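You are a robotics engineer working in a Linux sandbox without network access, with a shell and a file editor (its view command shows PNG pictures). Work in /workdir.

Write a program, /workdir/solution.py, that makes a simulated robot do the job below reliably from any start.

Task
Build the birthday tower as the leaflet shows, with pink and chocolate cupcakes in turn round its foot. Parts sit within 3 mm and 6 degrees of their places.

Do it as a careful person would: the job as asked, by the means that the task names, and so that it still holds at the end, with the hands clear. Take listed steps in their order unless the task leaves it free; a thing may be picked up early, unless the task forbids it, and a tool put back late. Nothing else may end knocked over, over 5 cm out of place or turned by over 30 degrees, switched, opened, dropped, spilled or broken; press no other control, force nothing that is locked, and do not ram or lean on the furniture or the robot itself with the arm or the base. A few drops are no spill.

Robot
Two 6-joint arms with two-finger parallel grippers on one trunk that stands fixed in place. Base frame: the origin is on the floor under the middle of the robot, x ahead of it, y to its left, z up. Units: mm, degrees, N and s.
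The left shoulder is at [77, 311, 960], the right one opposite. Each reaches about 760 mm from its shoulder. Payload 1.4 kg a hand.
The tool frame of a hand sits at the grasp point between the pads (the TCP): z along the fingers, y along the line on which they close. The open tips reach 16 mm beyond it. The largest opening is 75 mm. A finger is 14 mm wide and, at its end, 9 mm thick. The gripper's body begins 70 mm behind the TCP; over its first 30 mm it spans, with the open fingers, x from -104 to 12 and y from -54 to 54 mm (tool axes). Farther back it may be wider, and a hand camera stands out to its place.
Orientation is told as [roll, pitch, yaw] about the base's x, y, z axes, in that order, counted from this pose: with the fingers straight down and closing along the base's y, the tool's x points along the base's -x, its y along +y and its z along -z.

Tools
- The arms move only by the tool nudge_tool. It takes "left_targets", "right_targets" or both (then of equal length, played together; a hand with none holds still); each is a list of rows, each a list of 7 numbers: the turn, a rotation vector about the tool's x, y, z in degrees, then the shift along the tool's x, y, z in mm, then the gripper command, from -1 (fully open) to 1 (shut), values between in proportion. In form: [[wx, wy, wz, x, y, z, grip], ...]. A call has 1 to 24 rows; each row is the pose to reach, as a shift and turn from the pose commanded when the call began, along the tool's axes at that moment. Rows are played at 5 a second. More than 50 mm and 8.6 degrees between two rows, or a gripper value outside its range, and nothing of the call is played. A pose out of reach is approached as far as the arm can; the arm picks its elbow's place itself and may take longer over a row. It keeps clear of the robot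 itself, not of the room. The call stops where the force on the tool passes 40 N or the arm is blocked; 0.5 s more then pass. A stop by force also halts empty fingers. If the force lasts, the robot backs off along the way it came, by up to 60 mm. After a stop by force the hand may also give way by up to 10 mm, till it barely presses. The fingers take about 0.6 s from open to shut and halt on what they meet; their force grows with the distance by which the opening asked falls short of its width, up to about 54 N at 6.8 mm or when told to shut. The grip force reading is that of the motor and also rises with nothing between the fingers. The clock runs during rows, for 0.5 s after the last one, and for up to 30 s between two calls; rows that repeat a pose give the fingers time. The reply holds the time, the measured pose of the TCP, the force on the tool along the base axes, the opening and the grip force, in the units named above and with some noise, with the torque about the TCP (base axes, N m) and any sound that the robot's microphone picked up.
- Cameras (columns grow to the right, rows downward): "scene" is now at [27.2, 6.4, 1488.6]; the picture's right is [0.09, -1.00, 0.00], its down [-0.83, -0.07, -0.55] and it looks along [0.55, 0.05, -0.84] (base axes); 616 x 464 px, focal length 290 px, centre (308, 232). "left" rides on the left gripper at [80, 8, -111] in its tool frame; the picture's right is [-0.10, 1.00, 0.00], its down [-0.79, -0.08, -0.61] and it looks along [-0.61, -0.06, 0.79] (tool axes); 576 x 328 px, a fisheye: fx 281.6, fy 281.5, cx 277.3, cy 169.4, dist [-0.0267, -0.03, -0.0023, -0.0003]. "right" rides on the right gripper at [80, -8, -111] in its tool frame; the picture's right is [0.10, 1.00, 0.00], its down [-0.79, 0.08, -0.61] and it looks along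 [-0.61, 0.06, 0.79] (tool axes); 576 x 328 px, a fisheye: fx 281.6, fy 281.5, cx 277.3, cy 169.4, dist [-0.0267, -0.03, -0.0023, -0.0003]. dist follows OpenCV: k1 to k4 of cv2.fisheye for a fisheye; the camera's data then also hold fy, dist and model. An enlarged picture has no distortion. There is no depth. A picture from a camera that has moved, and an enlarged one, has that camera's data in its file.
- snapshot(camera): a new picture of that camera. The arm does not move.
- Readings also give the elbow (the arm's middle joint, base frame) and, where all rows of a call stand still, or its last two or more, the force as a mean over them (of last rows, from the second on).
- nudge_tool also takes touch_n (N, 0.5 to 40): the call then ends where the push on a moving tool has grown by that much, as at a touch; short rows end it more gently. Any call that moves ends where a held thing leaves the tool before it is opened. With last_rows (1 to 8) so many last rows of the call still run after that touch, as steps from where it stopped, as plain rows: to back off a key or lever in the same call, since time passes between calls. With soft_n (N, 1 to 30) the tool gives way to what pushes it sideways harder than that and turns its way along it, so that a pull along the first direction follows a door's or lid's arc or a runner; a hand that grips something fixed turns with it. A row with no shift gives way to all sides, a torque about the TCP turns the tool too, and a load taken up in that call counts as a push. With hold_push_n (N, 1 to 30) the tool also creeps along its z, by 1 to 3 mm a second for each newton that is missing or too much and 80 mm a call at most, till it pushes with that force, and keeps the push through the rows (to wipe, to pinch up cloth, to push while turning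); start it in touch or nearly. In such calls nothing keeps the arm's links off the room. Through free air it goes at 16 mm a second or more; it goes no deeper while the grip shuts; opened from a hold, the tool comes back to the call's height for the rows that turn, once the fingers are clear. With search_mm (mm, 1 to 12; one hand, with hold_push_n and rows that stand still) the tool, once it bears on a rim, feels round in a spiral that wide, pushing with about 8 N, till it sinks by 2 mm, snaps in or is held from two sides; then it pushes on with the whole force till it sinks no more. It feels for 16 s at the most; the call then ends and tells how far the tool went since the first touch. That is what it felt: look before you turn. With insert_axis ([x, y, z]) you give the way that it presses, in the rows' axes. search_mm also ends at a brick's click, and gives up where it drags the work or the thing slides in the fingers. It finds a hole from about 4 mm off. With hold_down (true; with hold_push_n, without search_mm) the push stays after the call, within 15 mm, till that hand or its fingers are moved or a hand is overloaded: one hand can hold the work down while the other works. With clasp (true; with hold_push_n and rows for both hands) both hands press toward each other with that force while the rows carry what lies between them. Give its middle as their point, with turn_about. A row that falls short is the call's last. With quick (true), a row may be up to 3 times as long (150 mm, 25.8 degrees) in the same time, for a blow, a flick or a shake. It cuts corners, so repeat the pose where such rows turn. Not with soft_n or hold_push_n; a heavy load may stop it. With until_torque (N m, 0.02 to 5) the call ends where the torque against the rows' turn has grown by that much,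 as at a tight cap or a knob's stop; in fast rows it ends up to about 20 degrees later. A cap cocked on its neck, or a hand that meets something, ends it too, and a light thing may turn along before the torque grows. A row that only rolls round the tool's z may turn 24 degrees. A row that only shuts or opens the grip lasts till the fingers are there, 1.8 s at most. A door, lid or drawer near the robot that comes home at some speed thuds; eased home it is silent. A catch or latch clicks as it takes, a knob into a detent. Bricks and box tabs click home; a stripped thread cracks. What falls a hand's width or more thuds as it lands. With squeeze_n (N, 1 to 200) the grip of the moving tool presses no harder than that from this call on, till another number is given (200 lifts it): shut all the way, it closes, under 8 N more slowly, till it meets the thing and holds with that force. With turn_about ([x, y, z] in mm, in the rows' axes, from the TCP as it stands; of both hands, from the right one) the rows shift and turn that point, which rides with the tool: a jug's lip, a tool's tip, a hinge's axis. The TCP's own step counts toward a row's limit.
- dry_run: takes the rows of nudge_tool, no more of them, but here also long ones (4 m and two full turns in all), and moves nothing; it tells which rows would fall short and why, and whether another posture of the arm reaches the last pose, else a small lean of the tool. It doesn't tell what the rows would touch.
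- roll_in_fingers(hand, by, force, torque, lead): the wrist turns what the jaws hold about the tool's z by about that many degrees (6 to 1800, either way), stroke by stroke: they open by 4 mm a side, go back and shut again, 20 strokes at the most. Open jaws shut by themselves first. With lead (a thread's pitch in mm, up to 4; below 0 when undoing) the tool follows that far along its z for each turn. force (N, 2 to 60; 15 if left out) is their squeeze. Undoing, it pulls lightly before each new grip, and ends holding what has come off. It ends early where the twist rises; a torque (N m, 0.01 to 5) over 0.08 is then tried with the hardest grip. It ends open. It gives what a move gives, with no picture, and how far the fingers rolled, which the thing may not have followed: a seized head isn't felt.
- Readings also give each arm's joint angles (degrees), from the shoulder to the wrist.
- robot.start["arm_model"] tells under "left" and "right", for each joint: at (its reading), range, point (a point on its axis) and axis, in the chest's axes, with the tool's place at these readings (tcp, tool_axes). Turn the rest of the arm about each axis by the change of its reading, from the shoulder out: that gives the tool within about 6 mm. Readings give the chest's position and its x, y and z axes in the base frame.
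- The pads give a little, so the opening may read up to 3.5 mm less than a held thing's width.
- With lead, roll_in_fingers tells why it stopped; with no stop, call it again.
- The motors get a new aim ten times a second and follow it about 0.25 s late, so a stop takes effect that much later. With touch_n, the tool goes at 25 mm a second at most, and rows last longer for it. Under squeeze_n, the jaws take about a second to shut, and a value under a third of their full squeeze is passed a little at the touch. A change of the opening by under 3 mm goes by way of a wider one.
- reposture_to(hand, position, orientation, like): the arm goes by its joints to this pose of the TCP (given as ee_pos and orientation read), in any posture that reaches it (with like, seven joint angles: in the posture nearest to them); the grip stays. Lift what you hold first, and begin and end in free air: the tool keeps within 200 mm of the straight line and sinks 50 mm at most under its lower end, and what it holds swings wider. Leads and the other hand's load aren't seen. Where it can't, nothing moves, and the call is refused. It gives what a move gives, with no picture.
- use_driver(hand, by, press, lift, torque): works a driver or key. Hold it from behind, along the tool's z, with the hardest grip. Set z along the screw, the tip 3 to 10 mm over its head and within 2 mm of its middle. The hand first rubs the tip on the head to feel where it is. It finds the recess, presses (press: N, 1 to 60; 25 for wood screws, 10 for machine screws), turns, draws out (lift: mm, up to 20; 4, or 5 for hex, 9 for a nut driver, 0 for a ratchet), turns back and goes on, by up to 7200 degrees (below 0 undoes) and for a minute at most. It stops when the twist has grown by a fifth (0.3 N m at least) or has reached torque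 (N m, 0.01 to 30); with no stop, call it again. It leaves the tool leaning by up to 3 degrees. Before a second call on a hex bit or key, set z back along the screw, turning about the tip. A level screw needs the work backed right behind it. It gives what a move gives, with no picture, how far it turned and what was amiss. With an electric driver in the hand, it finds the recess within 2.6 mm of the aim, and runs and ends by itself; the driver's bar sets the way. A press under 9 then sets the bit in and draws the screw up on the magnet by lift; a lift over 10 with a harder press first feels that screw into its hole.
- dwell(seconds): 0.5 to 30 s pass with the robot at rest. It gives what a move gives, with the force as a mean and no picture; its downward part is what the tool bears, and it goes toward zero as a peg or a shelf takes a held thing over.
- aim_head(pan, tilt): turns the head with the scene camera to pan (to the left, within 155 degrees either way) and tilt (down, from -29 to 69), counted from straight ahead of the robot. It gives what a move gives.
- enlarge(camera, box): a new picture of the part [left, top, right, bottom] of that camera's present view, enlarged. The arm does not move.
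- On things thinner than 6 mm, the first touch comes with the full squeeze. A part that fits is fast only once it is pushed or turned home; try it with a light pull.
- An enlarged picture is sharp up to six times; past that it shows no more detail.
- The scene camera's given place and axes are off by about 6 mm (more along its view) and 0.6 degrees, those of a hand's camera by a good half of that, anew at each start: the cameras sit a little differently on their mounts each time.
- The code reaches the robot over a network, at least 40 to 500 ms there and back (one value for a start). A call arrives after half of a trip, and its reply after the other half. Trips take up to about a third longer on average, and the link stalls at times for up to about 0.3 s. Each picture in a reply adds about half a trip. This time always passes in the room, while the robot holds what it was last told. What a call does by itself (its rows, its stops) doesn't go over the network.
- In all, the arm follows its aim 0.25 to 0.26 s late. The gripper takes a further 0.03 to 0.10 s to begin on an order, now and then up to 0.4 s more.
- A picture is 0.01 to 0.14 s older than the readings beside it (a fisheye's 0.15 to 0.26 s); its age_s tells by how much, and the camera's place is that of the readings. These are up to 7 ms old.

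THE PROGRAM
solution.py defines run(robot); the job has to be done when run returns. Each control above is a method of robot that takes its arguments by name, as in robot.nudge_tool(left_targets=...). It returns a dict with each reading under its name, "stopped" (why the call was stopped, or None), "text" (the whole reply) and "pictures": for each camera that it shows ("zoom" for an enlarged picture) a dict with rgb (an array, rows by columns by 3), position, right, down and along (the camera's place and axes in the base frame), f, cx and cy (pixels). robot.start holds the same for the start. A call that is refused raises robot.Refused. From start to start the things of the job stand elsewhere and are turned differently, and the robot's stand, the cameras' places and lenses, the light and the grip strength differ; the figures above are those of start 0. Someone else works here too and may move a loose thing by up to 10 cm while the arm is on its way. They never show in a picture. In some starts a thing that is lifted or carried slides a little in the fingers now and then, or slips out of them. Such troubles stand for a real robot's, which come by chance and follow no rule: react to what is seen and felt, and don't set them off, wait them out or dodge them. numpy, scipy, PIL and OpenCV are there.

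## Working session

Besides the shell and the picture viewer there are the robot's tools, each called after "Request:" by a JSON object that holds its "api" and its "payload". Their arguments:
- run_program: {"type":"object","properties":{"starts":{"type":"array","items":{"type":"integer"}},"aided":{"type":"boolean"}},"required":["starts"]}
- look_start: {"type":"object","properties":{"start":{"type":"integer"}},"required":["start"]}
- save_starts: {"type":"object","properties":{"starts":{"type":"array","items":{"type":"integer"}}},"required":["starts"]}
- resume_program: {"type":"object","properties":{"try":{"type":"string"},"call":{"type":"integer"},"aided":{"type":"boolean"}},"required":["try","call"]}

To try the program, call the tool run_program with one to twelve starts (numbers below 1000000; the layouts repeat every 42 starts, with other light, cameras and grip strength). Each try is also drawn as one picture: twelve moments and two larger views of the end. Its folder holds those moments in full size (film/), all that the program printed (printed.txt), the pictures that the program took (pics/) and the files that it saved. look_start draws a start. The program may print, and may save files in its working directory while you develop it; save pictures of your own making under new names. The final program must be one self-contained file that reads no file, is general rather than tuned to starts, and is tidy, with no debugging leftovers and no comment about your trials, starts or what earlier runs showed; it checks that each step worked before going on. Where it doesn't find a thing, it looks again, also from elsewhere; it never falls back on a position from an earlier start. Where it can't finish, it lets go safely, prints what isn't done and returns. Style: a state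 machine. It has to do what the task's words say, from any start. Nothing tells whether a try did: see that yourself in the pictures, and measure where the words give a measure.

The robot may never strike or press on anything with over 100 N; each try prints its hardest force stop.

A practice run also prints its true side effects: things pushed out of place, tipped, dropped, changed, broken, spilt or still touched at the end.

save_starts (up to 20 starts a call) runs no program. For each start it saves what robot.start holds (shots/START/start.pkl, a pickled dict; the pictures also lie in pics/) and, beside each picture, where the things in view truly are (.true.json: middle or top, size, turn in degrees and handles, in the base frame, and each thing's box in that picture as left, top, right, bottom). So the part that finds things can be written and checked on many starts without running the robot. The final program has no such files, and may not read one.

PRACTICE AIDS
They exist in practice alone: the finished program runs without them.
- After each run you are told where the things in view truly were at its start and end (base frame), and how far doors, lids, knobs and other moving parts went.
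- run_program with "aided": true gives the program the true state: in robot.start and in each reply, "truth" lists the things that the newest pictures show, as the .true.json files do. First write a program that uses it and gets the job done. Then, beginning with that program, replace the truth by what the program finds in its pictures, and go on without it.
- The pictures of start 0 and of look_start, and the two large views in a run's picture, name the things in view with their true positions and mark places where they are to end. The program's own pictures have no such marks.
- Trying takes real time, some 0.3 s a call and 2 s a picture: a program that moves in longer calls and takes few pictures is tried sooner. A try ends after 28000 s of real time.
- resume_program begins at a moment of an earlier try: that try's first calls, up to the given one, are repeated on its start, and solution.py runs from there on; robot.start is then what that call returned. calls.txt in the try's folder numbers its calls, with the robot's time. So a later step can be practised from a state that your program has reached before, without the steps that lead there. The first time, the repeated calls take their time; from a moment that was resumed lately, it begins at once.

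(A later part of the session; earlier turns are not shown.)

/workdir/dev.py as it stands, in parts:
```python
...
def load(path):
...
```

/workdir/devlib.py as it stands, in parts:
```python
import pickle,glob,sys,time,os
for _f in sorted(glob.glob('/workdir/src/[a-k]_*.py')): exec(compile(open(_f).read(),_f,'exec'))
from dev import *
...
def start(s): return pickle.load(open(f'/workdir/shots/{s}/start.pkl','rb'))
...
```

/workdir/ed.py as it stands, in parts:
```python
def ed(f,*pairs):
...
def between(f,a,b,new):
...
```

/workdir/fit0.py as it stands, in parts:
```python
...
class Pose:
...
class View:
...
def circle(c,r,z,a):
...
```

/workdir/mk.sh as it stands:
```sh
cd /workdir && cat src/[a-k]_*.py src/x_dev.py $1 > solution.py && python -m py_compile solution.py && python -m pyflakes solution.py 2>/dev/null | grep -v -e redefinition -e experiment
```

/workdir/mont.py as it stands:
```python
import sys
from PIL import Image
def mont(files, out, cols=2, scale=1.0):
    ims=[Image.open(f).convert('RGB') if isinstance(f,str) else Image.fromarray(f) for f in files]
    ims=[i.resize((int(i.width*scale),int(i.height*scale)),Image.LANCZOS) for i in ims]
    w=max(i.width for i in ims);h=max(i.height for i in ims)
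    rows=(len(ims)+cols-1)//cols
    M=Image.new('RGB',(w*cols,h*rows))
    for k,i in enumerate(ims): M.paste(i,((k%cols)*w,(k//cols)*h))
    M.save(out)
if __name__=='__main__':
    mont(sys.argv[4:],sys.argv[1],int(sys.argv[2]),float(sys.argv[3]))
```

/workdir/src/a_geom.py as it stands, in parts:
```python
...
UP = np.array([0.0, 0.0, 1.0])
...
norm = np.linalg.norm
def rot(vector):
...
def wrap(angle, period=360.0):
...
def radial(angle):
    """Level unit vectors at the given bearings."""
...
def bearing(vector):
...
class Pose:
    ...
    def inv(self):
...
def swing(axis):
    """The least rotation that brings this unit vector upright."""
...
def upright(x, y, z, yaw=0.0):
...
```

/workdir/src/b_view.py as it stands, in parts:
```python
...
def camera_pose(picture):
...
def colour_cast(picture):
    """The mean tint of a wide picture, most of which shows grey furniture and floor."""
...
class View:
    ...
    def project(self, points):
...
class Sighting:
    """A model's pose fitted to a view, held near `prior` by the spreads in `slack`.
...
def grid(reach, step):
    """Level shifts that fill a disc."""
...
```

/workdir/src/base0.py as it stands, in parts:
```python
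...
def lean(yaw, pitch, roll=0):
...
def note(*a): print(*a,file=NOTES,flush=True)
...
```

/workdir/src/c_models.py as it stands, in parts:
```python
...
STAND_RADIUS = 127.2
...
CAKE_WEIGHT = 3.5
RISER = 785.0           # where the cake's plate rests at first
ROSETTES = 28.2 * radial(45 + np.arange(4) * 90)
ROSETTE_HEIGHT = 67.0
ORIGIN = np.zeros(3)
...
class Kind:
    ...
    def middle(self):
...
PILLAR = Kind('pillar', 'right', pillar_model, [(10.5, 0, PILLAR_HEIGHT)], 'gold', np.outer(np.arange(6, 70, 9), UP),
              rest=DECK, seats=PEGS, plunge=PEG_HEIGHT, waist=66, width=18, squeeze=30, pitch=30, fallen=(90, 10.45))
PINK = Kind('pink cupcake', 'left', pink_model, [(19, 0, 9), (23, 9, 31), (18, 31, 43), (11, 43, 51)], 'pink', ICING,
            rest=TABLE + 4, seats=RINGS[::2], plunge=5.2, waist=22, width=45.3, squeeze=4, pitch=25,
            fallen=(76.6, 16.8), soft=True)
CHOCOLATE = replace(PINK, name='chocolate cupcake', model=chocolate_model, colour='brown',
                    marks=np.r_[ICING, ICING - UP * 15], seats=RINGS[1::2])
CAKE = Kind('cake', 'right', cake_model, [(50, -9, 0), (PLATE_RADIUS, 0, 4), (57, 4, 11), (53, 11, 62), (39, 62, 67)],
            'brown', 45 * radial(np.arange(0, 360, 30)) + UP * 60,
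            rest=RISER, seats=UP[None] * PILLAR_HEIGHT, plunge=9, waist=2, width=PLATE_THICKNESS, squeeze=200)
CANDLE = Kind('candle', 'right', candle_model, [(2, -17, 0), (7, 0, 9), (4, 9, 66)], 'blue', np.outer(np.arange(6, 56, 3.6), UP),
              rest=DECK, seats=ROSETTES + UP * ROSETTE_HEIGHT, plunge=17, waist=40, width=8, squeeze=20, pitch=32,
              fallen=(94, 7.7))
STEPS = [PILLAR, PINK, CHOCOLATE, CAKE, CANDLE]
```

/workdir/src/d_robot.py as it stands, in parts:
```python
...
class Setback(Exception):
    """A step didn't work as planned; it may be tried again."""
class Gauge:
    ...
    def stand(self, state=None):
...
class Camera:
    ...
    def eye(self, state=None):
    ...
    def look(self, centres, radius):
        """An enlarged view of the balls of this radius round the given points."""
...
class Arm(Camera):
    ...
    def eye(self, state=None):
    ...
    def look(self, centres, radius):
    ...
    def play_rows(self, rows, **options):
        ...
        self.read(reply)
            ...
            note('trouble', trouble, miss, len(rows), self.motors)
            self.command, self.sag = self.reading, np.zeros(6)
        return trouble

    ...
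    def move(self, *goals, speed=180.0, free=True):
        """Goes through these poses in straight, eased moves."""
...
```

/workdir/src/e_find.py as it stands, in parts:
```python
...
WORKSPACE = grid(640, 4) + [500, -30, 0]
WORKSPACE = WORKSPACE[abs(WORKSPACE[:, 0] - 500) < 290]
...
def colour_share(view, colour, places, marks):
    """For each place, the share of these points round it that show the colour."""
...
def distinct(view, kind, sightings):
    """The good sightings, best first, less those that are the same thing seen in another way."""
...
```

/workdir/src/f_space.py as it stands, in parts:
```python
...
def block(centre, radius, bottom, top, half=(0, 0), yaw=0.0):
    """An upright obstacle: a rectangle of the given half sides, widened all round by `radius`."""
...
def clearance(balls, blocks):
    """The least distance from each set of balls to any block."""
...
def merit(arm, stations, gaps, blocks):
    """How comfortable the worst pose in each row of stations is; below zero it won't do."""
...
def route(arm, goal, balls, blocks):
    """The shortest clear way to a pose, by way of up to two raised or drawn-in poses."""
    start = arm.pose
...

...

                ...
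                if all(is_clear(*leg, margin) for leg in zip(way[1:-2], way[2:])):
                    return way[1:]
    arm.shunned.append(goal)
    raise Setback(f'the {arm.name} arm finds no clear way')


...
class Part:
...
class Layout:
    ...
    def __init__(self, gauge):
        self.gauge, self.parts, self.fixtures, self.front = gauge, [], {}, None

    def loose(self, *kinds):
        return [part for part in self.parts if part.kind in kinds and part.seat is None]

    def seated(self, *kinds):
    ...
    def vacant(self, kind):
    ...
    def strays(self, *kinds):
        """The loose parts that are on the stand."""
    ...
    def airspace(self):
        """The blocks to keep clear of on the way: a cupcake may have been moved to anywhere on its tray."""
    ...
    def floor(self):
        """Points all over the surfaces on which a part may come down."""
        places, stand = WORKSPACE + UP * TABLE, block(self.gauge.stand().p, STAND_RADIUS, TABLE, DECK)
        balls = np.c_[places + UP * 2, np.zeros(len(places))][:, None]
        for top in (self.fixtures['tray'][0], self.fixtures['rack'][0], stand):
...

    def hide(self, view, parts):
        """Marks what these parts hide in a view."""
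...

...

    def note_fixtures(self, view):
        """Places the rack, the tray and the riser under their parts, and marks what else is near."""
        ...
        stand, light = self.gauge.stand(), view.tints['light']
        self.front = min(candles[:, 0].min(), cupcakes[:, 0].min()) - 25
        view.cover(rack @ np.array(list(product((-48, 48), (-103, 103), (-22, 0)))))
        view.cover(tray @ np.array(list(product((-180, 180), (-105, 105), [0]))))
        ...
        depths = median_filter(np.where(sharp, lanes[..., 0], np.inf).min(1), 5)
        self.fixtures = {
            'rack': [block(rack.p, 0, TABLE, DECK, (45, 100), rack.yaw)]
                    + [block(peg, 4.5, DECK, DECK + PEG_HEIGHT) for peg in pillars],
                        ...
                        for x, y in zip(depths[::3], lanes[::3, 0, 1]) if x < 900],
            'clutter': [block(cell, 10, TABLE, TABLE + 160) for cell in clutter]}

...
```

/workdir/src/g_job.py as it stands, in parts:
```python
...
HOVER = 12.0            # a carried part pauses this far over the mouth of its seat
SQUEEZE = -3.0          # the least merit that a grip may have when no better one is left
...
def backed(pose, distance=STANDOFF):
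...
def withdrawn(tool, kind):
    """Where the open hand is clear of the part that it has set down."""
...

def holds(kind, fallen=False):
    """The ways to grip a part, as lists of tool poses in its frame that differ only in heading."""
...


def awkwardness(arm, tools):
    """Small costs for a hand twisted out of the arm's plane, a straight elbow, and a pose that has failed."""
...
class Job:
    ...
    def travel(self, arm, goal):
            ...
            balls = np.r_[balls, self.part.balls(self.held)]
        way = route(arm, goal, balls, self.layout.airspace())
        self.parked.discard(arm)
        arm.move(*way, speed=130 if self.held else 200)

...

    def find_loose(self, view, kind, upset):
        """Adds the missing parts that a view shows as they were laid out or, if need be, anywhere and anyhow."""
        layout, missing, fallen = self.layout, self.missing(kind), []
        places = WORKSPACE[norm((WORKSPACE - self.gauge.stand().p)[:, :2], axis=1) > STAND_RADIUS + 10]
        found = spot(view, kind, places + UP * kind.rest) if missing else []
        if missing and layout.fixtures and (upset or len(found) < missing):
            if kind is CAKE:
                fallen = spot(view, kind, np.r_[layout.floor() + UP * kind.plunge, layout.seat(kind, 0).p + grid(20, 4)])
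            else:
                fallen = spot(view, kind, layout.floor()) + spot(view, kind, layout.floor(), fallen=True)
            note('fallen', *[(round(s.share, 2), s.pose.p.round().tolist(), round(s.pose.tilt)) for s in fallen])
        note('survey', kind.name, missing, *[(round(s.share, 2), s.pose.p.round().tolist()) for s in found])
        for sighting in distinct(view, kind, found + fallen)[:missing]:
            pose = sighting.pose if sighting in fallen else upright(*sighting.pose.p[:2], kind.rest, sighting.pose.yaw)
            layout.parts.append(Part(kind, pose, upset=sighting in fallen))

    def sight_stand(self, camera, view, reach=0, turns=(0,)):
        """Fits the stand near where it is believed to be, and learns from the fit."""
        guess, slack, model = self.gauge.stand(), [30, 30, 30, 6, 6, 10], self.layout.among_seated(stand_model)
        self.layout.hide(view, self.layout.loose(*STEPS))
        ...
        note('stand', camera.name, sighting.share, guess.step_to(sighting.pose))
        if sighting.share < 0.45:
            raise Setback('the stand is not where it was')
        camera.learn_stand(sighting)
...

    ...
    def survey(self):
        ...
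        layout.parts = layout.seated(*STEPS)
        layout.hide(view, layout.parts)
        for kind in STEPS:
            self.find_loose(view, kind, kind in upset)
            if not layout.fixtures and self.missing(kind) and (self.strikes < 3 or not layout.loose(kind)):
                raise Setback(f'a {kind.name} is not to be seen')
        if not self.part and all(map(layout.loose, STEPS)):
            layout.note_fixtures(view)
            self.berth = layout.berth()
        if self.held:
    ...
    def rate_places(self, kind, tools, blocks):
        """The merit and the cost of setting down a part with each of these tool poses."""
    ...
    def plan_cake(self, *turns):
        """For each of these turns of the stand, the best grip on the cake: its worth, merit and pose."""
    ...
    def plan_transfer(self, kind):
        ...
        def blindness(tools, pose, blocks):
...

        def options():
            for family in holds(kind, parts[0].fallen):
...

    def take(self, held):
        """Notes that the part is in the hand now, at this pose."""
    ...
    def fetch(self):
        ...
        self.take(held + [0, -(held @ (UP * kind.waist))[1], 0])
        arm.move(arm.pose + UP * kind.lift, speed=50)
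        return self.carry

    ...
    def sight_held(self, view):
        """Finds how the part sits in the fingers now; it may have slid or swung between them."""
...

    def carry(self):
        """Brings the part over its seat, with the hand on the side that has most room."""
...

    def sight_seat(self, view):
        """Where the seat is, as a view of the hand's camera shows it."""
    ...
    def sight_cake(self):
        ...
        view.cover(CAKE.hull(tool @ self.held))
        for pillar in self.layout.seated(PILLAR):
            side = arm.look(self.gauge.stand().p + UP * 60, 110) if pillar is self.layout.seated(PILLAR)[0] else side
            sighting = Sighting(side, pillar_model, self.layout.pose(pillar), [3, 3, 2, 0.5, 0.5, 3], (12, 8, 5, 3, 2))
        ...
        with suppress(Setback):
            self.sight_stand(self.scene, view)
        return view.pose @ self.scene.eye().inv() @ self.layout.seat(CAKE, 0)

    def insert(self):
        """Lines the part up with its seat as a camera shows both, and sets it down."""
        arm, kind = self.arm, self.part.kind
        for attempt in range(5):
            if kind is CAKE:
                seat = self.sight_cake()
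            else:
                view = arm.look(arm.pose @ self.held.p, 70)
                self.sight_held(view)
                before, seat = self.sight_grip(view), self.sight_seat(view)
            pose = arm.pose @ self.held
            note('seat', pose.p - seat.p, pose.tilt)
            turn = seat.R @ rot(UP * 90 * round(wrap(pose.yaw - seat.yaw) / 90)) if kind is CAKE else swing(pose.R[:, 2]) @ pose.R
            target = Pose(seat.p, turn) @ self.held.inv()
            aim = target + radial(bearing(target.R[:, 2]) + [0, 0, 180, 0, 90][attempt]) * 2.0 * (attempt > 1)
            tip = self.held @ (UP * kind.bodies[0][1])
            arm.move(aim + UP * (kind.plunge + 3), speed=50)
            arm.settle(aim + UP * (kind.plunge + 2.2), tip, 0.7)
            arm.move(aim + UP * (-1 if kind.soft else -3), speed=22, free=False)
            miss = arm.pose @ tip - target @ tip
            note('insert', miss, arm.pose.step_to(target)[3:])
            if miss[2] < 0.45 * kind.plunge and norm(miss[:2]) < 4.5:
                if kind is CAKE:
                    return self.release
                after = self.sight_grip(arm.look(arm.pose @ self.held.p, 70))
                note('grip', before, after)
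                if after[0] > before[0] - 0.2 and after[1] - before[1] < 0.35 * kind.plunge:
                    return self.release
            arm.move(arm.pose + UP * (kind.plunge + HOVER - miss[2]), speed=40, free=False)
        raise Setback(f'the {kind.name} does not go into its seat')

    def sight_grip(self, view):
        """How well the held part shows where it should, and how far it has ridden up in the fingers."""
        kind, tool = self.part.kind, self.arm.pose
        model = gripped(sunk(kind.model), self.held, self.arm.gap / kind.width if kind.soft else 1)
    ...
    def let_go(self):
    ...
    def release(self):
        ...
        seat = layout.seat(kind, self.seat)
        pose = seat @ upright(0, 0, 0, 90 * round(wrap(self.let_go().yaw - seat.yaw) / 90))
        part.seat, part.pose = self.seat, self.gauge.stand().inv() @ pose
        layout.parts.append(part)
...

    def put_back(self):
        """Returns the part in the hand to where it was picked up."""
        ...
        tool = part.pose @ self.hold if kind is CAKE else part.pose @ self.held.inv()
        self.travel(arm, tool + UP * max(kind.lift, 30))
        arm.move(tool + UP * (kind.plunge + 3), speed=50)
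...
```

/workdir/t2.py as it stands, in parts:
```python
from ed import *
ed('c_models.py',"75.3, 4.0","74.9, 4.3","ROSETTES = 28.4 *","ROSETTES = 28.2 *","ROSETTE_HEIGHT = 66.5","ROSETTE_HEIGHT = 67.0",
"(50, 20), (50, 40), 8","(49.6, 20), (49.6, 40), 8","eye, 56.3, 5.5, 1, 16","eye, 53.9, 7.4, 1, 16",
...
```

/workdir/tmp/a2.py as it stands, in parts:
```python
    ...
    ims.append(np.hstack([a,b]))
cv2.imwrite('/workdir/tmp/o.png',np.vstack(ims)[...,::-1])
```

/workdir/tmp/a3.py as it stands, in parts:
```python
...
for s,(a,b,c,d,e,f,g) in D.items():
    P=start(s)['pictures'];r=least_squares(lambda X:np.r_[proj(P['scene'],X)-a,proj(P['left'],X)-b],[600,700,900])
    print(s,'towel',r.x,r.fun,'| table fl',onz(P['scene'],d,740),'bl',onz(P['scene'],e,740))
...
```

```bash
cd /workdir && export OMP_NUM_THREADS=1 && cat > tmp/a4.py <<'E'
import sys;sys.path.insert(0,'/workdir')
from devlib import *
ims=[]
for s in range(20):
    P=start(s)['pictures']['scene'];v=View(P,camera_pose(P),colour_cast(P))
    T=json.load(open(f'/workdir/shots/{s}/pics/000_scene.true.json')) if 0 else None
    cells=grid(400,10)+[800,650,900]
    sh=colour_share(v,'blue',cells,grid(40,10))
    cloth=cells[(sh>0.55)]
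    c=cloth[(cloth[:,0]+cloth[:,1]).argmin()] if len(cloth) else None
    lo=cloth.min(0) if len(cloth) else None
    print(s,len(cloth),c,lo)
    im=P['rgb'].copy()
    if c is not None:
        for u in v.project(cloth):cv2.circle(im,tuple(int(x) for x in u),1,(255,255,0),-1)
        k=c+[-62,-92,0]
        cv2.polylines(im,[v.project(np.array([k+[300,0,0],k,k+[0,300,0]])).astype('i4')],False,(255,0,0),1)
    im=im[:330,:460].copy();cv2.putText(im,str(s),(5,20),0,0.7,(255,255,0),2);ims.append(im)
cv2.imwrite('/workdir/tmp/o.png',np.vstack([np.hstack(ims[i:i+4]) for i in range(0,20,4)])[...,::-1])
E
python tmp/a4.py
```

```text
0 791 [840. 260. 900.] [680. 260. 900.]
1 693 [630. 470. 900.] [610. 450. 900.]
2 809 [810. 290. 900.] [650. 290. 900.]
3 749 [670. 410. 900.] [640. 400. 900.]
4 861 [740. 590. 900.] [720. 580. 900.]
5 621 [650. 540. 900.] [620. 530. 900.]
6 637 [660. 520. 900.] [650. 510. 900.]
7 759 [710. 470. 900.] [680. 460. 900.]
8 821 [790. 490. 900.] [770. 480. 900.]
9 785 [780. 470. 900.] [770. 460. 900.]
10 782 [670. 610. 900.] [650. 600. 900.]
11 597 [710. 530. 900.] [690. 520. 900.]
12 775 [720. 510. 900.] [700. 500. 900.]
13 653 [660. 420. 900.] [640. 410. 900.]
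14 777 [880. 290. 900.] [690. 290. 900.]
15 762 [670. 510. 900.] [640. 500. 900.]
16 487 [700. 420. 900.] [690. 400. 900.]
17 858 [750. 530. 900.] [730. 520. 900.]
18 394 [660. 460. 900.] [640. 450. 900.]
19 753 [680. 480. 900.] [660. 470. 900.]
```

View /workdir/tmp/o.png

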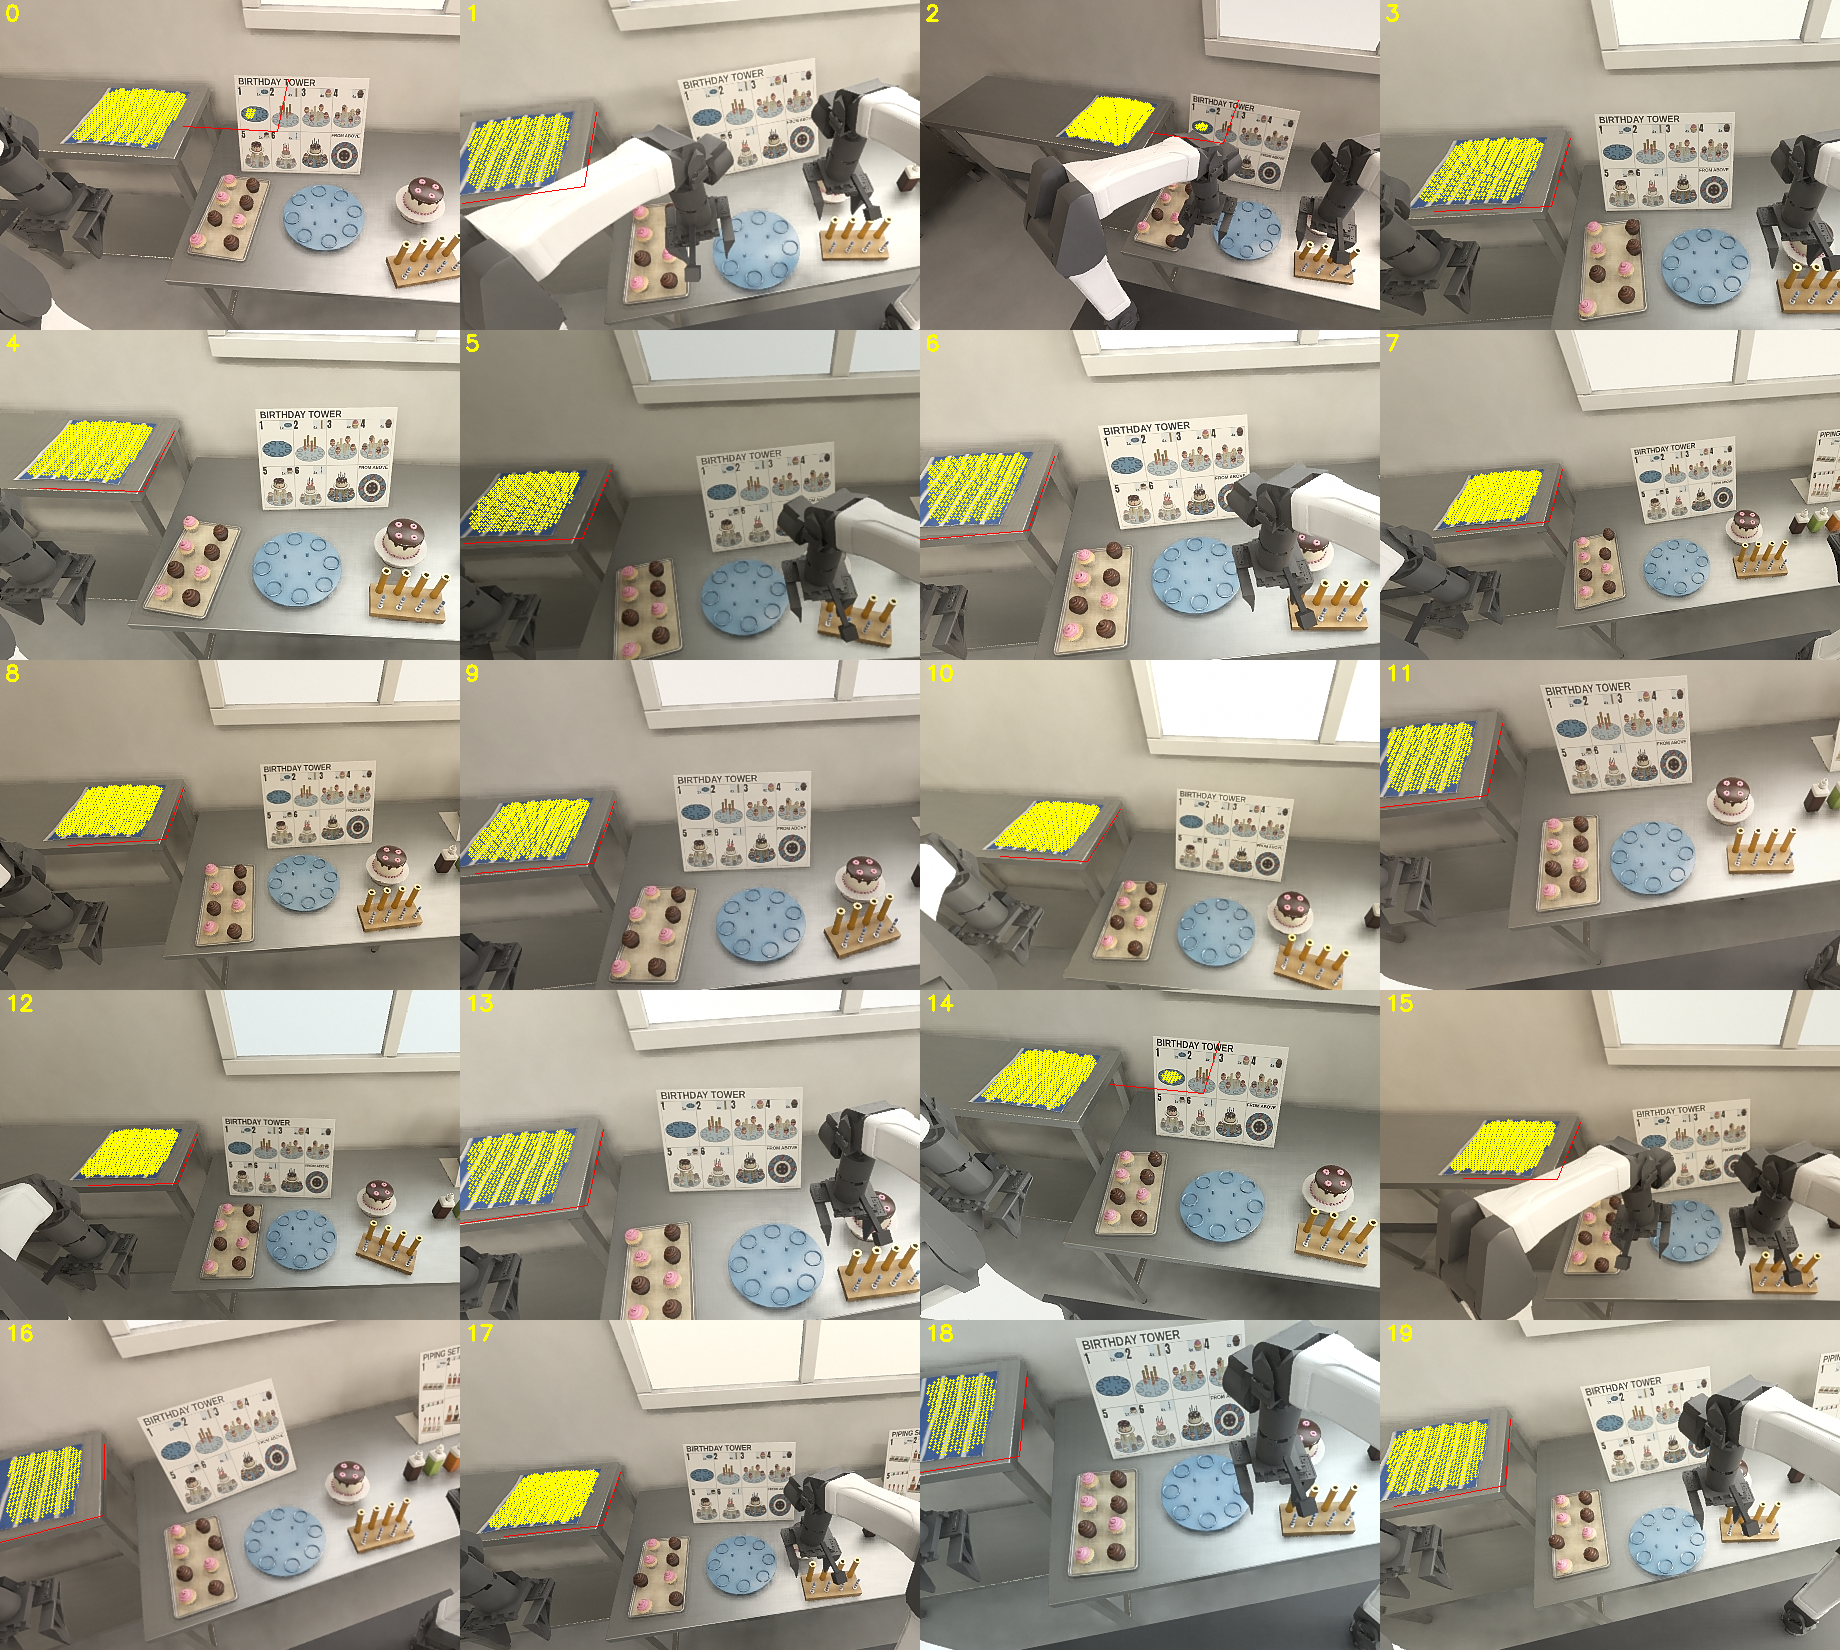

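```bash
cd /workdir && for d in runs/043_start{13,17,2,18,19}; do echo $d; grep -E " (above|pillar [0-9]|stand scene|lifted)" $d/notes.txt | grep -v -e seated -e survey| cut -c1-90; done; grep -h "stand scene" runs/03[1-9]*/notes.txt | cut -d' ' -f5 | sort -n | tr '\n' ' '
```

```text
runs/043_start13
372 699 lifted 4.7 [-1.7   0.37 52.33  0.33  0.3   0.14] [-0.07 -0.3  -0.08 -0.76  0.15 -0
375 706 above 0.81 [-7.6  -0.   -0.    0.77 -0.29  1.  ]
376 706 pillar 0.88 [ 0.91 -0.13  0.71 -0.15  0.22 -0.  ]
376 706 pillar 0.53 [ 2.35 -0.15  0.4  -0.11  0.06  0.  ]
376 706 pillar 0.77 [-0.42 -0.28  1.54  0.15  0.19  0.  ]
376 706 pillar 0.51 [ 2.14 -2.69 -1.71  0.1   0.03  0.01]
376 706 stand scene 0.32 [ 0.42 -0.04 -0.72  0.45 -0.4   0.09]
runs/043_start17
412 745 lifted 4.9 [-2.14  0.16 52.37  0.    0.61 -0.03] [ 0.05 -0.31  0.   -0.04  0.05  0
414 750 above 0.98 [-2.51 -2.   -0.   -0.3  -0.43 -1.55]
415 750 pillar 0.8 [ 0.22  7.03 -2.39 -0.17 -0.08 -0.  ]
415 750 pillar 0.85 [-1.7   0.53 -0.7  -0.09 -0.12 -0.01]
415 750 pillar 0.93 [-1.41 -1.05 -0.44 -0.06  0.19 -0.  ]
415 750 pillar 0.5 [-1.44 -0.24 -0.61 -0.06 -0.07  0.  ]
415 750 stand scene 0.99 [-0.5  -0.09  0.36  0.12  0.25 -0.05]
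runs/043_start2
392 688 lifted 4.9 [-4.76 -0.55 52.33 -0.37  1.38 -0.03] [ 0.05 -0.19 -0.31 -0.06 -0.12  0
394 692 above 0.94 [-2.12 -3.1  -0.   -0.   -0.96 -3.38]
395 692 pillar 0.38 [-5.49  3.38  2.18 -0.15 -0.07 -0.  ]
395 692 pillar 0.9 [-0.57 -1.33  1.7  -0.2   0.07  0.01]
395 692 pillar 0.82 [-0.91  0.54  1.87 -0.15 -0.01 -0.  ]
395 692 pillar 0.98 [-0.76 -0.81  1.65  0.08 -0.4  -0.  ]
395 692 stand scene 0.98 [-0.59 -0.44  1.06 -0.23 -0.08 -0.14]
runs/043_start18
397 714 lifted 4.8 [-2.58  2.29 42.85  0.44  2.17 -0.04] [ 0.07 -0.1   0.2   0.58  0.02  0
399 720 above 0.95 [-0.7  -8.75 -0.   -0.39 -0.72 -0.93]
400 720 pillar 0.73 [-1.95  1.48  2.38 -0.07  0.44 -0.02]
400 720 pillar 0.67 [-0.34  1.04  2.14 -0.06 -0.    0.  ]
400 720 pillar 0.72 [-1.6   0.63  2.23 -0.1  -0.05 -0.  ]
400 720 pillar 0.78 [-1.19  1.23  2.03 -0.    0.32 -0.03]
400 720 stand scene 0.97 [-1.1  -0.29  1.9  -0.22  0.12 -0.16]
runs/043_start19
386 681 lifted 4.7 [-2.65 -0.42 52.8  -0.22  0.65 -0.2 ] [ 0.04 -0.35  0.03  0.04  0.    0
388 685 above 0.98 [-5.22 -5.51 -0.   -0.09 -0.21  0.01]
389 685 pillar 0.37 [ 2.23 -2.62  1.   -0.1  -0.06 -0.  ]
389 685 pillar 0.82 [-0.11  1.66  1.46 -0.09 -0.15 -0.  ]
389 685 pillar 0.9 [ 0.46  0.61  1.01 -0.12  0.2   0.  ]
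389 685 pillar 0.84 [ 0.3   1.3   0.93 -0.18  0.11 -0.  ]
389 685 stand scene 0.98 [-1.56 -0.45  1.93  0.33  0.62 -0.03]
0.19 0.22 0.28 0.28 0.3 0.91 0.92 0.92 0.94 0.96 0.96 0.96 0.98 0.98 0.98 0.99 0.99 
```

```bash
cd /workdir && grep -v -e "stops so far" -e seated -e STOPPED -e "stand " -e settle runs/043_start42/notes.txt | sed -n '/DROP/,$p' | cut -c1-200 | head -60
```

```text
67 141 DROP pillar [ 433.08 -210.77  857.53]
70 145 SETBACK emulated slip
70 145 STATE recover
72 148 STATE survey
79 153 survey pillar 3 (1.0, [469.0, -350.0, 762.0]) (1.0, [444.0, -257.0, 762.0]) (1.0, [456.0, -303.0, 762.0])
79 153 survey pink cupcake 4 (0.81, [691.0, 323.0, 744.0]) (0.8, [452.0, 364.0, 744.0]) (0.77, [531.0, 258.0, 744.0]) (0.73, [615.0, 329.0, 744.0])
79 153 survey chocolate cupcake 4 (1.0, [539.0, 337.0, 744.0]) (0.98, [683.0, 245.0, 744.0]) (0.98, [456.0, 266.0, 744.0]) (0.97, [607.0, 252.0, 744.0]) (0.52, [667.0, -271.0, 744.0])
79 153 survey cake 1 (0.88, [633.0, -292.0, 785.0])
79 153 survey candle 4 (0.79, [408.0, -316.0, 762.0]) (0.77, [383.0, -223.0, 762.0]) (0.73, [396.0, -270.0, 762.0]) (0.69, [420.0, -363.0, 762.0])
79 153 STATE carry
79 153 carry 8.0 0.0
81 169 STATE insert
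82 169 held 0.45 [ 0.72  0.29  0.79 -0.02  0.04  0.01] 18.1
82 169 slid 0.66 [ 10.17   0.07  10.39  -0.74 -20.48   0.39]
82 169 in hand [ -0.22  -0.06 -15.1   12.78 -16.02   0.23]
82 169 seat [19.71  8.81 19.32] 20.22
82 169 SETBACK the right arm cannot reach there
82 169 STATE recover
84 173 STATE put_back
91 186 STATE survey
99 191 fallen (0.95, [458.0, -265.0, 740.0], 0) (0.83, [484.0, -360.0, 740.0], 0) (0.81, [471.0, -313.0, 740.0], 0) (0.88, [507.0, -198.0, 752.0], 92) (0.68, [430.0, -250.0, 750.0], 90) (0.65, [541.0,
99 191 survey pillar 4 (1.0, [456.0, -303.0, 762.0]) (0.99, [469.0, -349.0, 762.0]) (0.95, [445.0, -257.0, 762.0])
99 191 survey pink cupcake 4 (0.84, [451.0, 364.0, 744.0]) (0.79, [690.0, 323.0, 744.0]) (0.77, [615.0, 329.0, 744.0]) (0.74, [531.0, 259.0, 744.0])
99 191 survey chocolate cupcake 4 (1.0, [538.0, 337.0, 744.0]) (0.98, [683.0, 246.0, 744.0]) (0.98, [455.0, 266.0, 744.0]) (0.97, [607.0, 252.0, 744.0])
99 191 survey cake 1 (0.87, [633.0, -292.0, 785.0])
99 191 survey candle 4 (0.79, [383.0, -223.0, 762.0]) (0.77, [408.0, -316.0, 762.0]) (0.76, [421.0, -362.0, 762.0]) (0.73, [396.0, -269.0, 762.0])
99 191 STATE choose
99 191 plan pillar [ 433.44 -258.73  748.83] 0 -1.82 70.0
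99 191 STATE fetch
100 204 SETBACK the right arm finds no clear way
100 204 STATE recover
100 204 STATE survey
106 204 fallen (0.97, [458.0, -265.0, 740.0], 0) (0.85, [483.0, -360.0, 740.0], 0) (0.81, [471.0, -313.0, 740.0], 0) (0.9, [507.0, -198.0, 752.0], 92) (0.67, [549.0, -411.0, 751.0], 90) (0.61, [429.0,
106 204 survey pillar 4 (1.0, [469.0, -349.0, 762.0]) (0.97, [456.0, -303.0, 762.0]) (0.95, [445.0, -257.0, 762.0])
106 204 survey pink cupcake 4 (0.81, [690.0, 323.0, 744.0]) (0.81, [451.0, 364.0, 744.0]) (0.74, [531.0, 259.0, 744.0]) (0.71, [615.0, 329.0, 744.0])
106 204 survey chocolate cupcake 4 (1.0, [538.0, 337.0, 744.0]) (0.98, [683.0, 246.0, 744.0]) (0.98, [455.0, 266.0, 744.0]) (0.97, [607.0, 252.0, 744.0])
106 204 survey cake 1 (0.87, [633.0, -292.0, 785.0])
106 204 survey candle 4 (0.77, [383.0, -223.0, 762.0]) (0.77, [408.0, -316.0, 762.0]) (0.71, [396.0, -269.0, 762.0]) (0.71, [421.0, -362.0, 762.0])
106 204 STATE choose
106 204 plan pillar [ 433.48 -258.8   748.62] 0 -0.51 70.0
106 204 STATE fetch
107 220 SETBACK the right arm finds no clear way
107 220 STATE recover
107 220 STATE survey
113 220 fallen (0.95, [458.0, -265.0, 740.0], 0) (0.84, [471.0, -313.0, 740.0], 0) (0.83, [483.0, -360.0, 740.0], 0) (0.88, [507.0, -198.0, 752.0], 92) (0.67, [429.0, -250.0, 750.0], 89) (0.63, [549.0
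113 220 survey pillar 4 (1.0, [469.0, -349.0, 762.0]) (1.0, [456.0, -303.0, 762.0]) (0.95, [445.0, -257.0, 762.0])
113 220 survey pink cupcake 4 (0.86, [451.0, 364.0, 744.0]) (0.8, [690.0, 323.0, 744.0]) (0.76, [531.0, 259.0, 744.0]) (0.7, [615.0, 329.0, 744.0])
113 220 survey chocolate cupcake 4 (1.0, [538.0, 337.0, 744.0]) (0.98, [683.0, 246.0, 744.0]) (0.98, [455.0, 266.0, 744.0]) (0.97, [607.0, 252.0, 744.0])
113 220 survey cake 1 (0.87, [633.0, -292.0, 785.0])
113 220 survey candle 4 (0.79, [383.0, -223.0, 762.0]) (0.77, [408.0, -316.0, 762.0]) (0.73, [396.0, -269.0, 762.0]) (0.73, [421.0, -362.0, 762.0])
113 220 STATE choose
113 220 plan pillar [ 433.43 -258.72  748.75] 0 -1.39 70.0
113 220 STATE fetch
114 236 SETBACK the right arm finds no clear way
114 236 STATE recover
114 236 STATE survey
120 236 fallen (0.96, [458.0, -265.0, 740.0], 0) (0.83, [483.0, -360.0, 740.0], 0) (0.83, [471.0, -313.0, 740.0], 0) (0.52, [439.0, -254.0, 740.0], 0) (0.85, [507.0, -198.0, 752.0], 92) (0.63, [511.0,
120 236 survey pillar 4 (1.0, [456.0, -303.0, 762.0]) (0.99, [469.0, -349.0, 762.0]) (0.96, [445.0, -257.0, 762.0])
120 236 survey pink cupcake 4 (0.83, [451.0, 364.0, 744.0]) (0.8, [690.0, 324.0, 744.0]) (0.74, [615.0, 329.0, 744.0]) (0.73, [531.0, 259.0, 744.0])
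120 236 survey chocolate cupcake 4 (1.0, [539.0, 337.0, 744.0]) (0.98, [683.0, 246.0, 744.0]) (0.98, [455.0, 266.0, 744.0]) (0.97, [607.0, 252.0, 744.0])
```

```bash
cd /workdir && export OMP_NUM_THREADS=1 && mkdir -p old/043 && cp src/*.py old/043/ && cat ed.py && cat > tmp/e1.py <<'E'
import sys;sys.path.insert(0,'/workdir')
from ed import *
ed('c_models.py',"RISER = 785.0           # where the cake's plate rests at first\n","RISER = 785.0           # where the cake's plate rests at first\nCOUNTER = 900.0         # top of the higher table on the left\n")
ed('d_robot.py',"""            self.command, self.sag = self.reading, np.zeros(6)
        return trouble""","""            self.sag = np.zeros(6)
        if reply['stopped'] or 'out of reach' in reply['text']:
            self.command = self.reading
        return trouble""")
ed('f_space.py','''    """The shortest clear way to a pose, by way of up to two raised or drawn-in poses."""''',
 '''    """The shortest clear way to a pose, by way of up to two raised or drawn-in poses, and its margin."""''',
 "                    return way[1:]\n","                    return way[1:], margin\n",
 "        self.gauge, self.parts, self.fixtures, self.front = gauge, [], {}, None\n",
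 """        self.gauge, self.parts, self.fixtures, self.front = gauge, [], {}, None
        self.spots = []         # where the cupcakes stood at first
        self.dismissed = []     # where a part seemed to lie, but could not be taken up
""",
 "balls = np.c_[places + UP * 2, np.zeros(len(places))][:, None]","balls = np.c_[places + UP * 2, np.ones(len(places))][:, None]",
 "    def note_fixtures(self, view):","    def note_fixtures(self, view, room):",
 "        self.front = min(candles[:, 0].min(), cupcakes[:, 0].min()) - 25\n","        self.front, self.spots = min(candles[:, 0].min(), cupcakes[:, 0].min()) - 25, cupcakes\n",
 """        self.fixtures = {
""","""        # The higher table on the left has a blue cloth near its corner.
        cells = grid(400, 10) + [800, 650, COUNTER]
        cloth = cells[(cells[:, 1] > cupcakes[:, 1].max() + 70) & (colour_share(room, 'blue', cells, grid(40, 10)) > 0.55)]
        corners = cloth[cloth.sum(1).argsort()[:1]] - [70, 100, 0]
        self.fixtures = {
""",
 """            'clutter': [""","""            'counter': [block(corner + 300, 0, 0, COUNTER, (300, 300)) for corner in corners],
            'clutter': [""",
 """    def hide(self, view, parts):""",'''    def is_new(self, kind, pose):
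        """Whether a part seen at this pose is neither a known one nor one that was dismissed."""
        known = self.dismissed + [self.pose(part) @ part.kind.middle for part in self.parts]
        return all(norm(pose @ kind.middle - middle) > min(kind.radius, 23) + 8 for middle in known)

    def hide(self, view, parts):''')
ed('g_job.py',"""        way = route(arm, goal, balls, self.layout.airspace())
        self.parked.discard(arm)
        arm.move(*way, speed=130 if self.held else 200)""","""        way, margin = route(arm, goal, balls, self.layout.airspace())
        self.parked.discard(arm)
        arm.move(*way, speed=70 if margin < 10 else 130 if self.held else 200)""",
"""            note('fallen', *[""","""            fallen = [s for s in fallen if s.met.mean() > 0.4 and layout.is_new(kind, s.pose)]
            for sighting in fallen:
                sighting.share -= 0.1
            note('fallen', *[""",
"""        for sighting in distinct(view, kind, found + fallen)[:missing]:""","""        for sighting in distinct(view, kind, [s for s in found if layout.is_new(kind, s.pose)] + fallen)[:missing]:""",
"            layout.note_fixtures(view)\n","            layout.note_fixtures(view, View(self.scene.lens, view.pose, self.scene.cast))\n            note('counter', layout.fixtures['counter'])\n",
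)
between('g_job.py',"        def options():","    def take(self, held):",'''        def rate_seating(family):
            if kind.soft and parts[0].fallen:
                return 8, 0.05 * abs(pitch_on(family[0].inv()))
            tools, blocks = [seat @ hold for hold in family], layout.blocks(*layout.strays(kind)[:1])
            room, cost = self.rate_places(kind, tools, blocks)
            cost += blindness(tools, seat, blocks) + 0.2 * abs(pitch_on(family[0].inv()) - kind.pitch)
            return room[(room - cost).argmax()], cost[(room - cost).argmax()]

        def options():
            for family in holds(kind, parts[0].fallen):
                place, extra = rate_seating(family)
                for part in parts:
                    tools, blocks = [part.pose @ hold for hold in family], layout.blocks(part)
                    pick = merit(arm, [[tool, backed(tool), tool + UP * kind.lift] for tool in tools], kind.gaps, blocks)
                    cost = awkwardness(arm, tools) + blindness(tools, part.pose, blocks) + 0.01 * part.pose.p[0]
                    best = (pick - cost).argmax()
                    both = min(pick[best], place)
                    yield both - cost[best] - extra + 3 * min(both, 0), both, family[best], part

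        choices = [(*self.plan_cake(0)[0], parts[0])] if kind is CAKE else options()
        _, room, self.hold, self.part = max(choices, key=lambda choice: choice[0])
        note('plan', kind.name, self.part.pose.p, self.seat, room, pitch_on(self.hold.inv()))
        if room < SQUEEZE:
            self.give_up(f'no grip on a {kind.name} has room')

    def give_up(self, reason):
        """Leaves the chosen part for now; one that was only thought to have fallen there is not sought again."""
        if self.part.upset:
            self.layout.dismissed.append(self.part.pose @ self.part.kind.middle)
        raise Setback(reason)

''')
ed('g_job.py','''def holds(kind, fallen=False):''','''def pitch_on(held):
    """How far the fingers lean forward when the part that they hold like this is upright."""
    return np.degrees(np.arctan2(-held.R[0, 2], -held.R[2, 2]))


def holds(kind, fallen=False):''',
"""        if sighting.share < 0.45:
            raise Setback(f'the {kind.name} is not where it was')""","""        if sighting.share < 0.45:
            self.give_up(f'the {kind.name} is not where it was')""",
"""        arm.move(arm.pose + UP * kind.lift, speed=50)
        return self.carry""","""        arm.move(arm.pose + UP * kind.lift, speed=50)
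        return self.put_back if kind.soft and part.fallen else self.carry""")
between('g_job.py',"    def carry(self):","    def sight_seat(self, view):",'''    def is_askew(self):
        """Whether a cupcake is held so that the hand would have no room, or its camera no view of the ring."""
        return self.part.kind.soft and not 0 < pitch_on(self.held) < 58

    def carry(self):
        """Brings the part over its seat, or over another if that has no room, with the hand on the best side."""
        kind, layout = self.part.kind, self.layout
        if self.is_askew():
            return self.put_back
        for least, index in product((SQUEEZE, 2 * SQUEEZE), sorted(layout.vacant(kind), key=lambda seat: seat != self.seat)):
            seat = layout.seat(kind, index)
            tools = [seat @ upright(0, 0, 0, yaw) @ self.held.inv() for yaw in range(0, 360, 90 if kind is CAKE else 2)]
            worth, cost = self.rate_places(kind, tools, layout.blocks())
            best = (worth - cost + 3 * np.minimum(worth, 0)).argmax()
            note('carry', worth[best], cost[best])
            if worth[best] > least:
                self.seat = index
                self.travel(self.arm, tools[best] + UP * (kind.plunge + HOVER))
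                return self.insert
        raise Setback(f'held like this, the {kind.name} has no room at its seat')

''')
between('g_job.py',"        for pillar in self.layout.seated(PILLAR):\n            side","            arm.move(aim + UP * (kind.plunge + 3), speed=50)",'''        try:
            self.sight_stand(self.scene, view)
        except Setback:
            self.check_pillars()
        return view.pose @ self.scene.eye().inv() @ self.layout.seat(CAKE, 0)

    def check_pillars(self):
        """Looks under the carried cake with the hand's camera, for when the arm hides the stand from the head."""
        view = self.arm.look(self.gauge.stand().p + UP * 60, 110)
        shares = [Sighting(view, pillar_model, self.layout.pose(pillar), [3, 3, 2, 0.5, 0.5, 3], (12, 8, 5, 3, 2)).share
                  for pillar in self.layout.seated(PILLAR)]
        note('pillars', np.array(shares))
        if np.median(shares) < 0.45:
            raise Setback('the pillars are not where they were')

    def insert(self):
        """Lines the part up with its seat as a camera shows both, and sets it down."""
        arm, kind, bias = self.arm, self.part.kind, ORIGIN
        for detour in (None, None, 180, 0, 90):
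            if kind is CAKE:
                seat = self.sight_cake()
            else:
                view = arm.look(arm.pose @ self.held.p, 70)
                self.sight_held(view)
                if self.is_askew():
                    return self.put_back
                before, seat = self.sight_grip(view), self.sight_seat(view)
            pose = arm.pose @ self.held
            note('seat', pose.p - seat.p, pose.tilt)
            turn = seat.R @ rot(UP * 90 * round(wrap(pose.yaw - seat.yaw) / 90)) if kind is CAKE else swing(pose.R[:, 2]) @ pose.R
            target = Pose(seat.p, turn) @ self.held.inv()
            if detour is not None:
                # A cupcake that the rim of its ring has tipped leans toward the ring's middle.
                tipped = kind.soft and pose.tilt > 4
                bias = bias + 2 * radial(bearing(pose.R[:, 2])) if tipped else 2 * radial(bearing(target.R[:, 2]) + detour)
            aim, tip = target + bias, self.held @ (UP * kind.bodies[0][1])
''')
between('g_job.py',"    def put_back(self):","        self.travel(arm, tool + UP * max(kind.lift, 30))",'''    def resting_places(self):
        """Tool poses that set the held part down where it came from or, a cupcake, on a free spot of the tray."""
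        part, held = self.part, self.held
        if part.kind is CAKE:
            return [part.pose @ self.hold]
        if not part.kind.soft:
            return [part.pose @ upright(0, 0, 0, yaw) @ held.inv() for yaw in range(0, 360, 10)]
        # Set down with a lean, a cupcake rights itself.
        pitch, blocks = np.clip(pitch_on(held), -30, 48), self.layout.blocks()
        rise = 17 * abs(np.sin(np.radians(pitch_on(held) - pitch)))
        spots = sorted(self.layout.spots, key=lambda spot: -clearance(np.r_[spot + UP * 50, 20][None], blocks))
        return [Pose(spot + UP * rise, lean(bearing(spot - self.arm.base) + twist, pitch)) @ Pose(-held.p)
                for spot in spots[:len(spots) - len(self.layout.loose(PINK, CHOCOLATE))] for twist in range(-60, 61, 10)]

    def put_back(self):
        """Sets the part in the hand down, to be gripped anew."""
        arm, part, kind, tools = self.arm, self.part, self.part.kind, self.resting_places()
        worth = merit(arm, [[tool, withdrawn(tool, kind), tool + UP * kind.lift] for tool in tools], kind.gaps, self.layout.blocks())
        tool = tools[(worth - awkwardness(arm, tools) - [0.01 * norm(tool.p - arm.base) for tool in tools]).argmax()]
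        note('put back', tool.p, worth.max())
''')
ed('g_job.py',"""        self.let_go()
        self.layout.parts.append(part)""","""        part.pose = self.let_go()
        self.layout.parts.append(part)""")
E
python tmp/e1.py && sh mk.sh && grep -n "def put_back" -A 20 src/g_job.py
```

```text
def ed(f,*pairs):
    p='/workdir/src/'+f;s=open(p).read()
    for a,b in zip(pairs[::2],pairs[1::2]):
        assert s.count(a)==1,(f,s.count(a),a)
        s=s.replace(a,b)
    open(p,'w').write(s)
def between(f,a,b,new):
    p='/workdir/src/'+f;s=open(p).read();i=s.index(a);j=s.index(b,i+1) if b else len(s)
    open(p,'w').write(s[:i]+new+s[j:])
```

```bash
cd /workdir && export OMP_NUM_THREADS=1 && cat > tmp/e2.py <<'E'
import sys;sys.path.insert(0,'/workdir')
from ed import *
between('f_space.py',"    def is_new(self, kind, pose):","    def hide(self, view, parts):",'''    def is_new(self, point):
        """Whether a part seen at this point is neither a known one nor one that could not be taken up."""
        known = [entry for part in self.parts for entry in part.blocks(self.pose(part))]
        return clearance(np.r_[point, 1][None], known) > 0 and sum(norm(point - miss) < 25 for miss in self.misses) < 3

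''')
ed('f_space.py',"        self.dismissed = []     # where a part seemed to lie, but could not be taken up\n","        self.misses = []        # where a part seemed to be, but was not found or had no room for a grip\n")
between('g_job.py',"    def give_up(self, reason):","    def take(self, held):",'''    def give_up(self, reason):
        """Leaves the chosen part for now; a place that disappoints again and again is not tried any more."""
        self.layout.misses.append(self.part.pose @ self.part.kind.middle)
        raise Setback(reason)

''')
between('g_job.py',"    def find_loose(self, view, kind, upset):","    def sight_stand(",'''    def find_loose(self, view, kind, upset):
        """Adds the missing parts that a view shows as they were laid out or, if need be, anywhere and anyhow."""
        layout, missing, fallen = self.layout, self.missing(kind), []
        places = WORKSPACE[norm((WORKSPACE - self.gauge.stand().p)[:, :2], axis=1) > STAND_RADIUS + 10]
        found = spot(view, kind, places + UP * kind.rest) if missing else []
        if missing and layout.fixtures and (upset or len(found) < missing):
            if kind is CAKE:
                fallen = spot(view, kind, np.r_[layout.floor() + UP * kind.plunge, layout.seat(kind, 0).p + grid(20, 4)])
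            else:
                fallen = spot(view, kind, layout.floor()) + spot(view, kind, layout.floor(), fallen=True)
            note('fallen', *[(round(s.share, 2), round(s.met.mean(), 2), s.pose.p.round().tolist(), round(s.pose.tilt)) for s in fallen])
            for sighting in fallen:
                sighting.share = min(sighting.share - 0.1, sighting.met.mean() + 0.1)
        note('survey', kind.name, missing, *[(round(s.share, 2), s.pose.p.round().tolist()) for s in found])
        for sighting in distinct(view, kind, [s for s in found + fallen if layout.is_new(s.pose @ kind.middle)])[:missing]:
            pose = sighting.pose if sighting in fallen else upright(*sighting.pose.p[:2], kind.rest, sighting.pose.yaw)
            layout.parts.append(Part(kind, pose, upset=sighting in fallen))

''')
ed('g_job.py',"""        layout.hide(view, layout.parts)
        for kind in STEPS:
            self.find_loose(view, kind, kind in upset)
            if not layout.fixtures and self.missing(kind) and (self.strikes < 3 or not layout.loose(kind)):
                raise Setback(f'a {kind.name} is not to be seen')
""","""        for kinds in ((PILLAR, CAKE, CANDLE), (PINK, CHOCOLATE)):
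            layout.hide(view, layout.parts)
            for kind in kinds:
                self.find_loose(view, kind, kind in upset)
                if not layout.fixtures and self.missing(kind) and (self.strikes < 3 or not layout.loose(kind)):
                    raise Setback(f'a {kind.name} is not to be seen')
""")
E
python tmp/e2.py; sh mk.sh;  grep -n "def put_back" -A 20 src/g_job.py
```

```text
645:    def put_back(self):
646-        """Sets the part in the hand down, to be gripped anew."""
647-        arm, part, kind, tools = self.arm, self.part, self.part.kind, self.resting_places()
648-        worth = merit(arm, [[tool, withdrawn(tool, kind), tool + UP * kind.lift] for tool in tools], kind.gaps, self.layout.blocks())
649-        tool = tools[(worth - awkwardness(arm, tools) - [0.01 * norm(tool.p - arm.base) for tool in tools]).argmax()]
650-        note('put back', tool.p, worth.max())
651-        self.travel(arm, tool + UP * max(kind.lift, 30))
652-        arm.move(tool + UP * (kind.plunge + 3), speed=50)
653-        with suppress(Setback):
654-            arm.settle(tool + UP * (kind.plunge + 2))
655-            arm.move(tool + -UP, speed=22, free=False)
656-        part.pose = self.let_go()
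657-        self.layout.parts.append(part)
658-        arm.move(withdrawn(arm.pose, kind), speed=50)
659-        return self.survey
660-
661-    def recover(self):
662-        """Backs the hand out of the work, with what it still holds, so that all can be looked at anew."""
663-        arm = self.arm
664-        if self.held:
665-            arm.read(self.robot.dwell(seconds=1))
```

```bash
cd /workdir && cat > src/x_t.py <<'E'
DROPS={42:{('pillar',1):0.35,('pillar',4):0.7},45:{('pink',1):0.3,('pink',4):0.55,('chocolate',1):0.4},46:{('pink',2):0.6,('candle',1):0.3,('candle',3):0.7},48:{('cake',1):0.5,('candle',2):0.9}}
STOP={42:0,45:2}
E
sh mk.sh src/x_t.py
```

```text
(no output)
```

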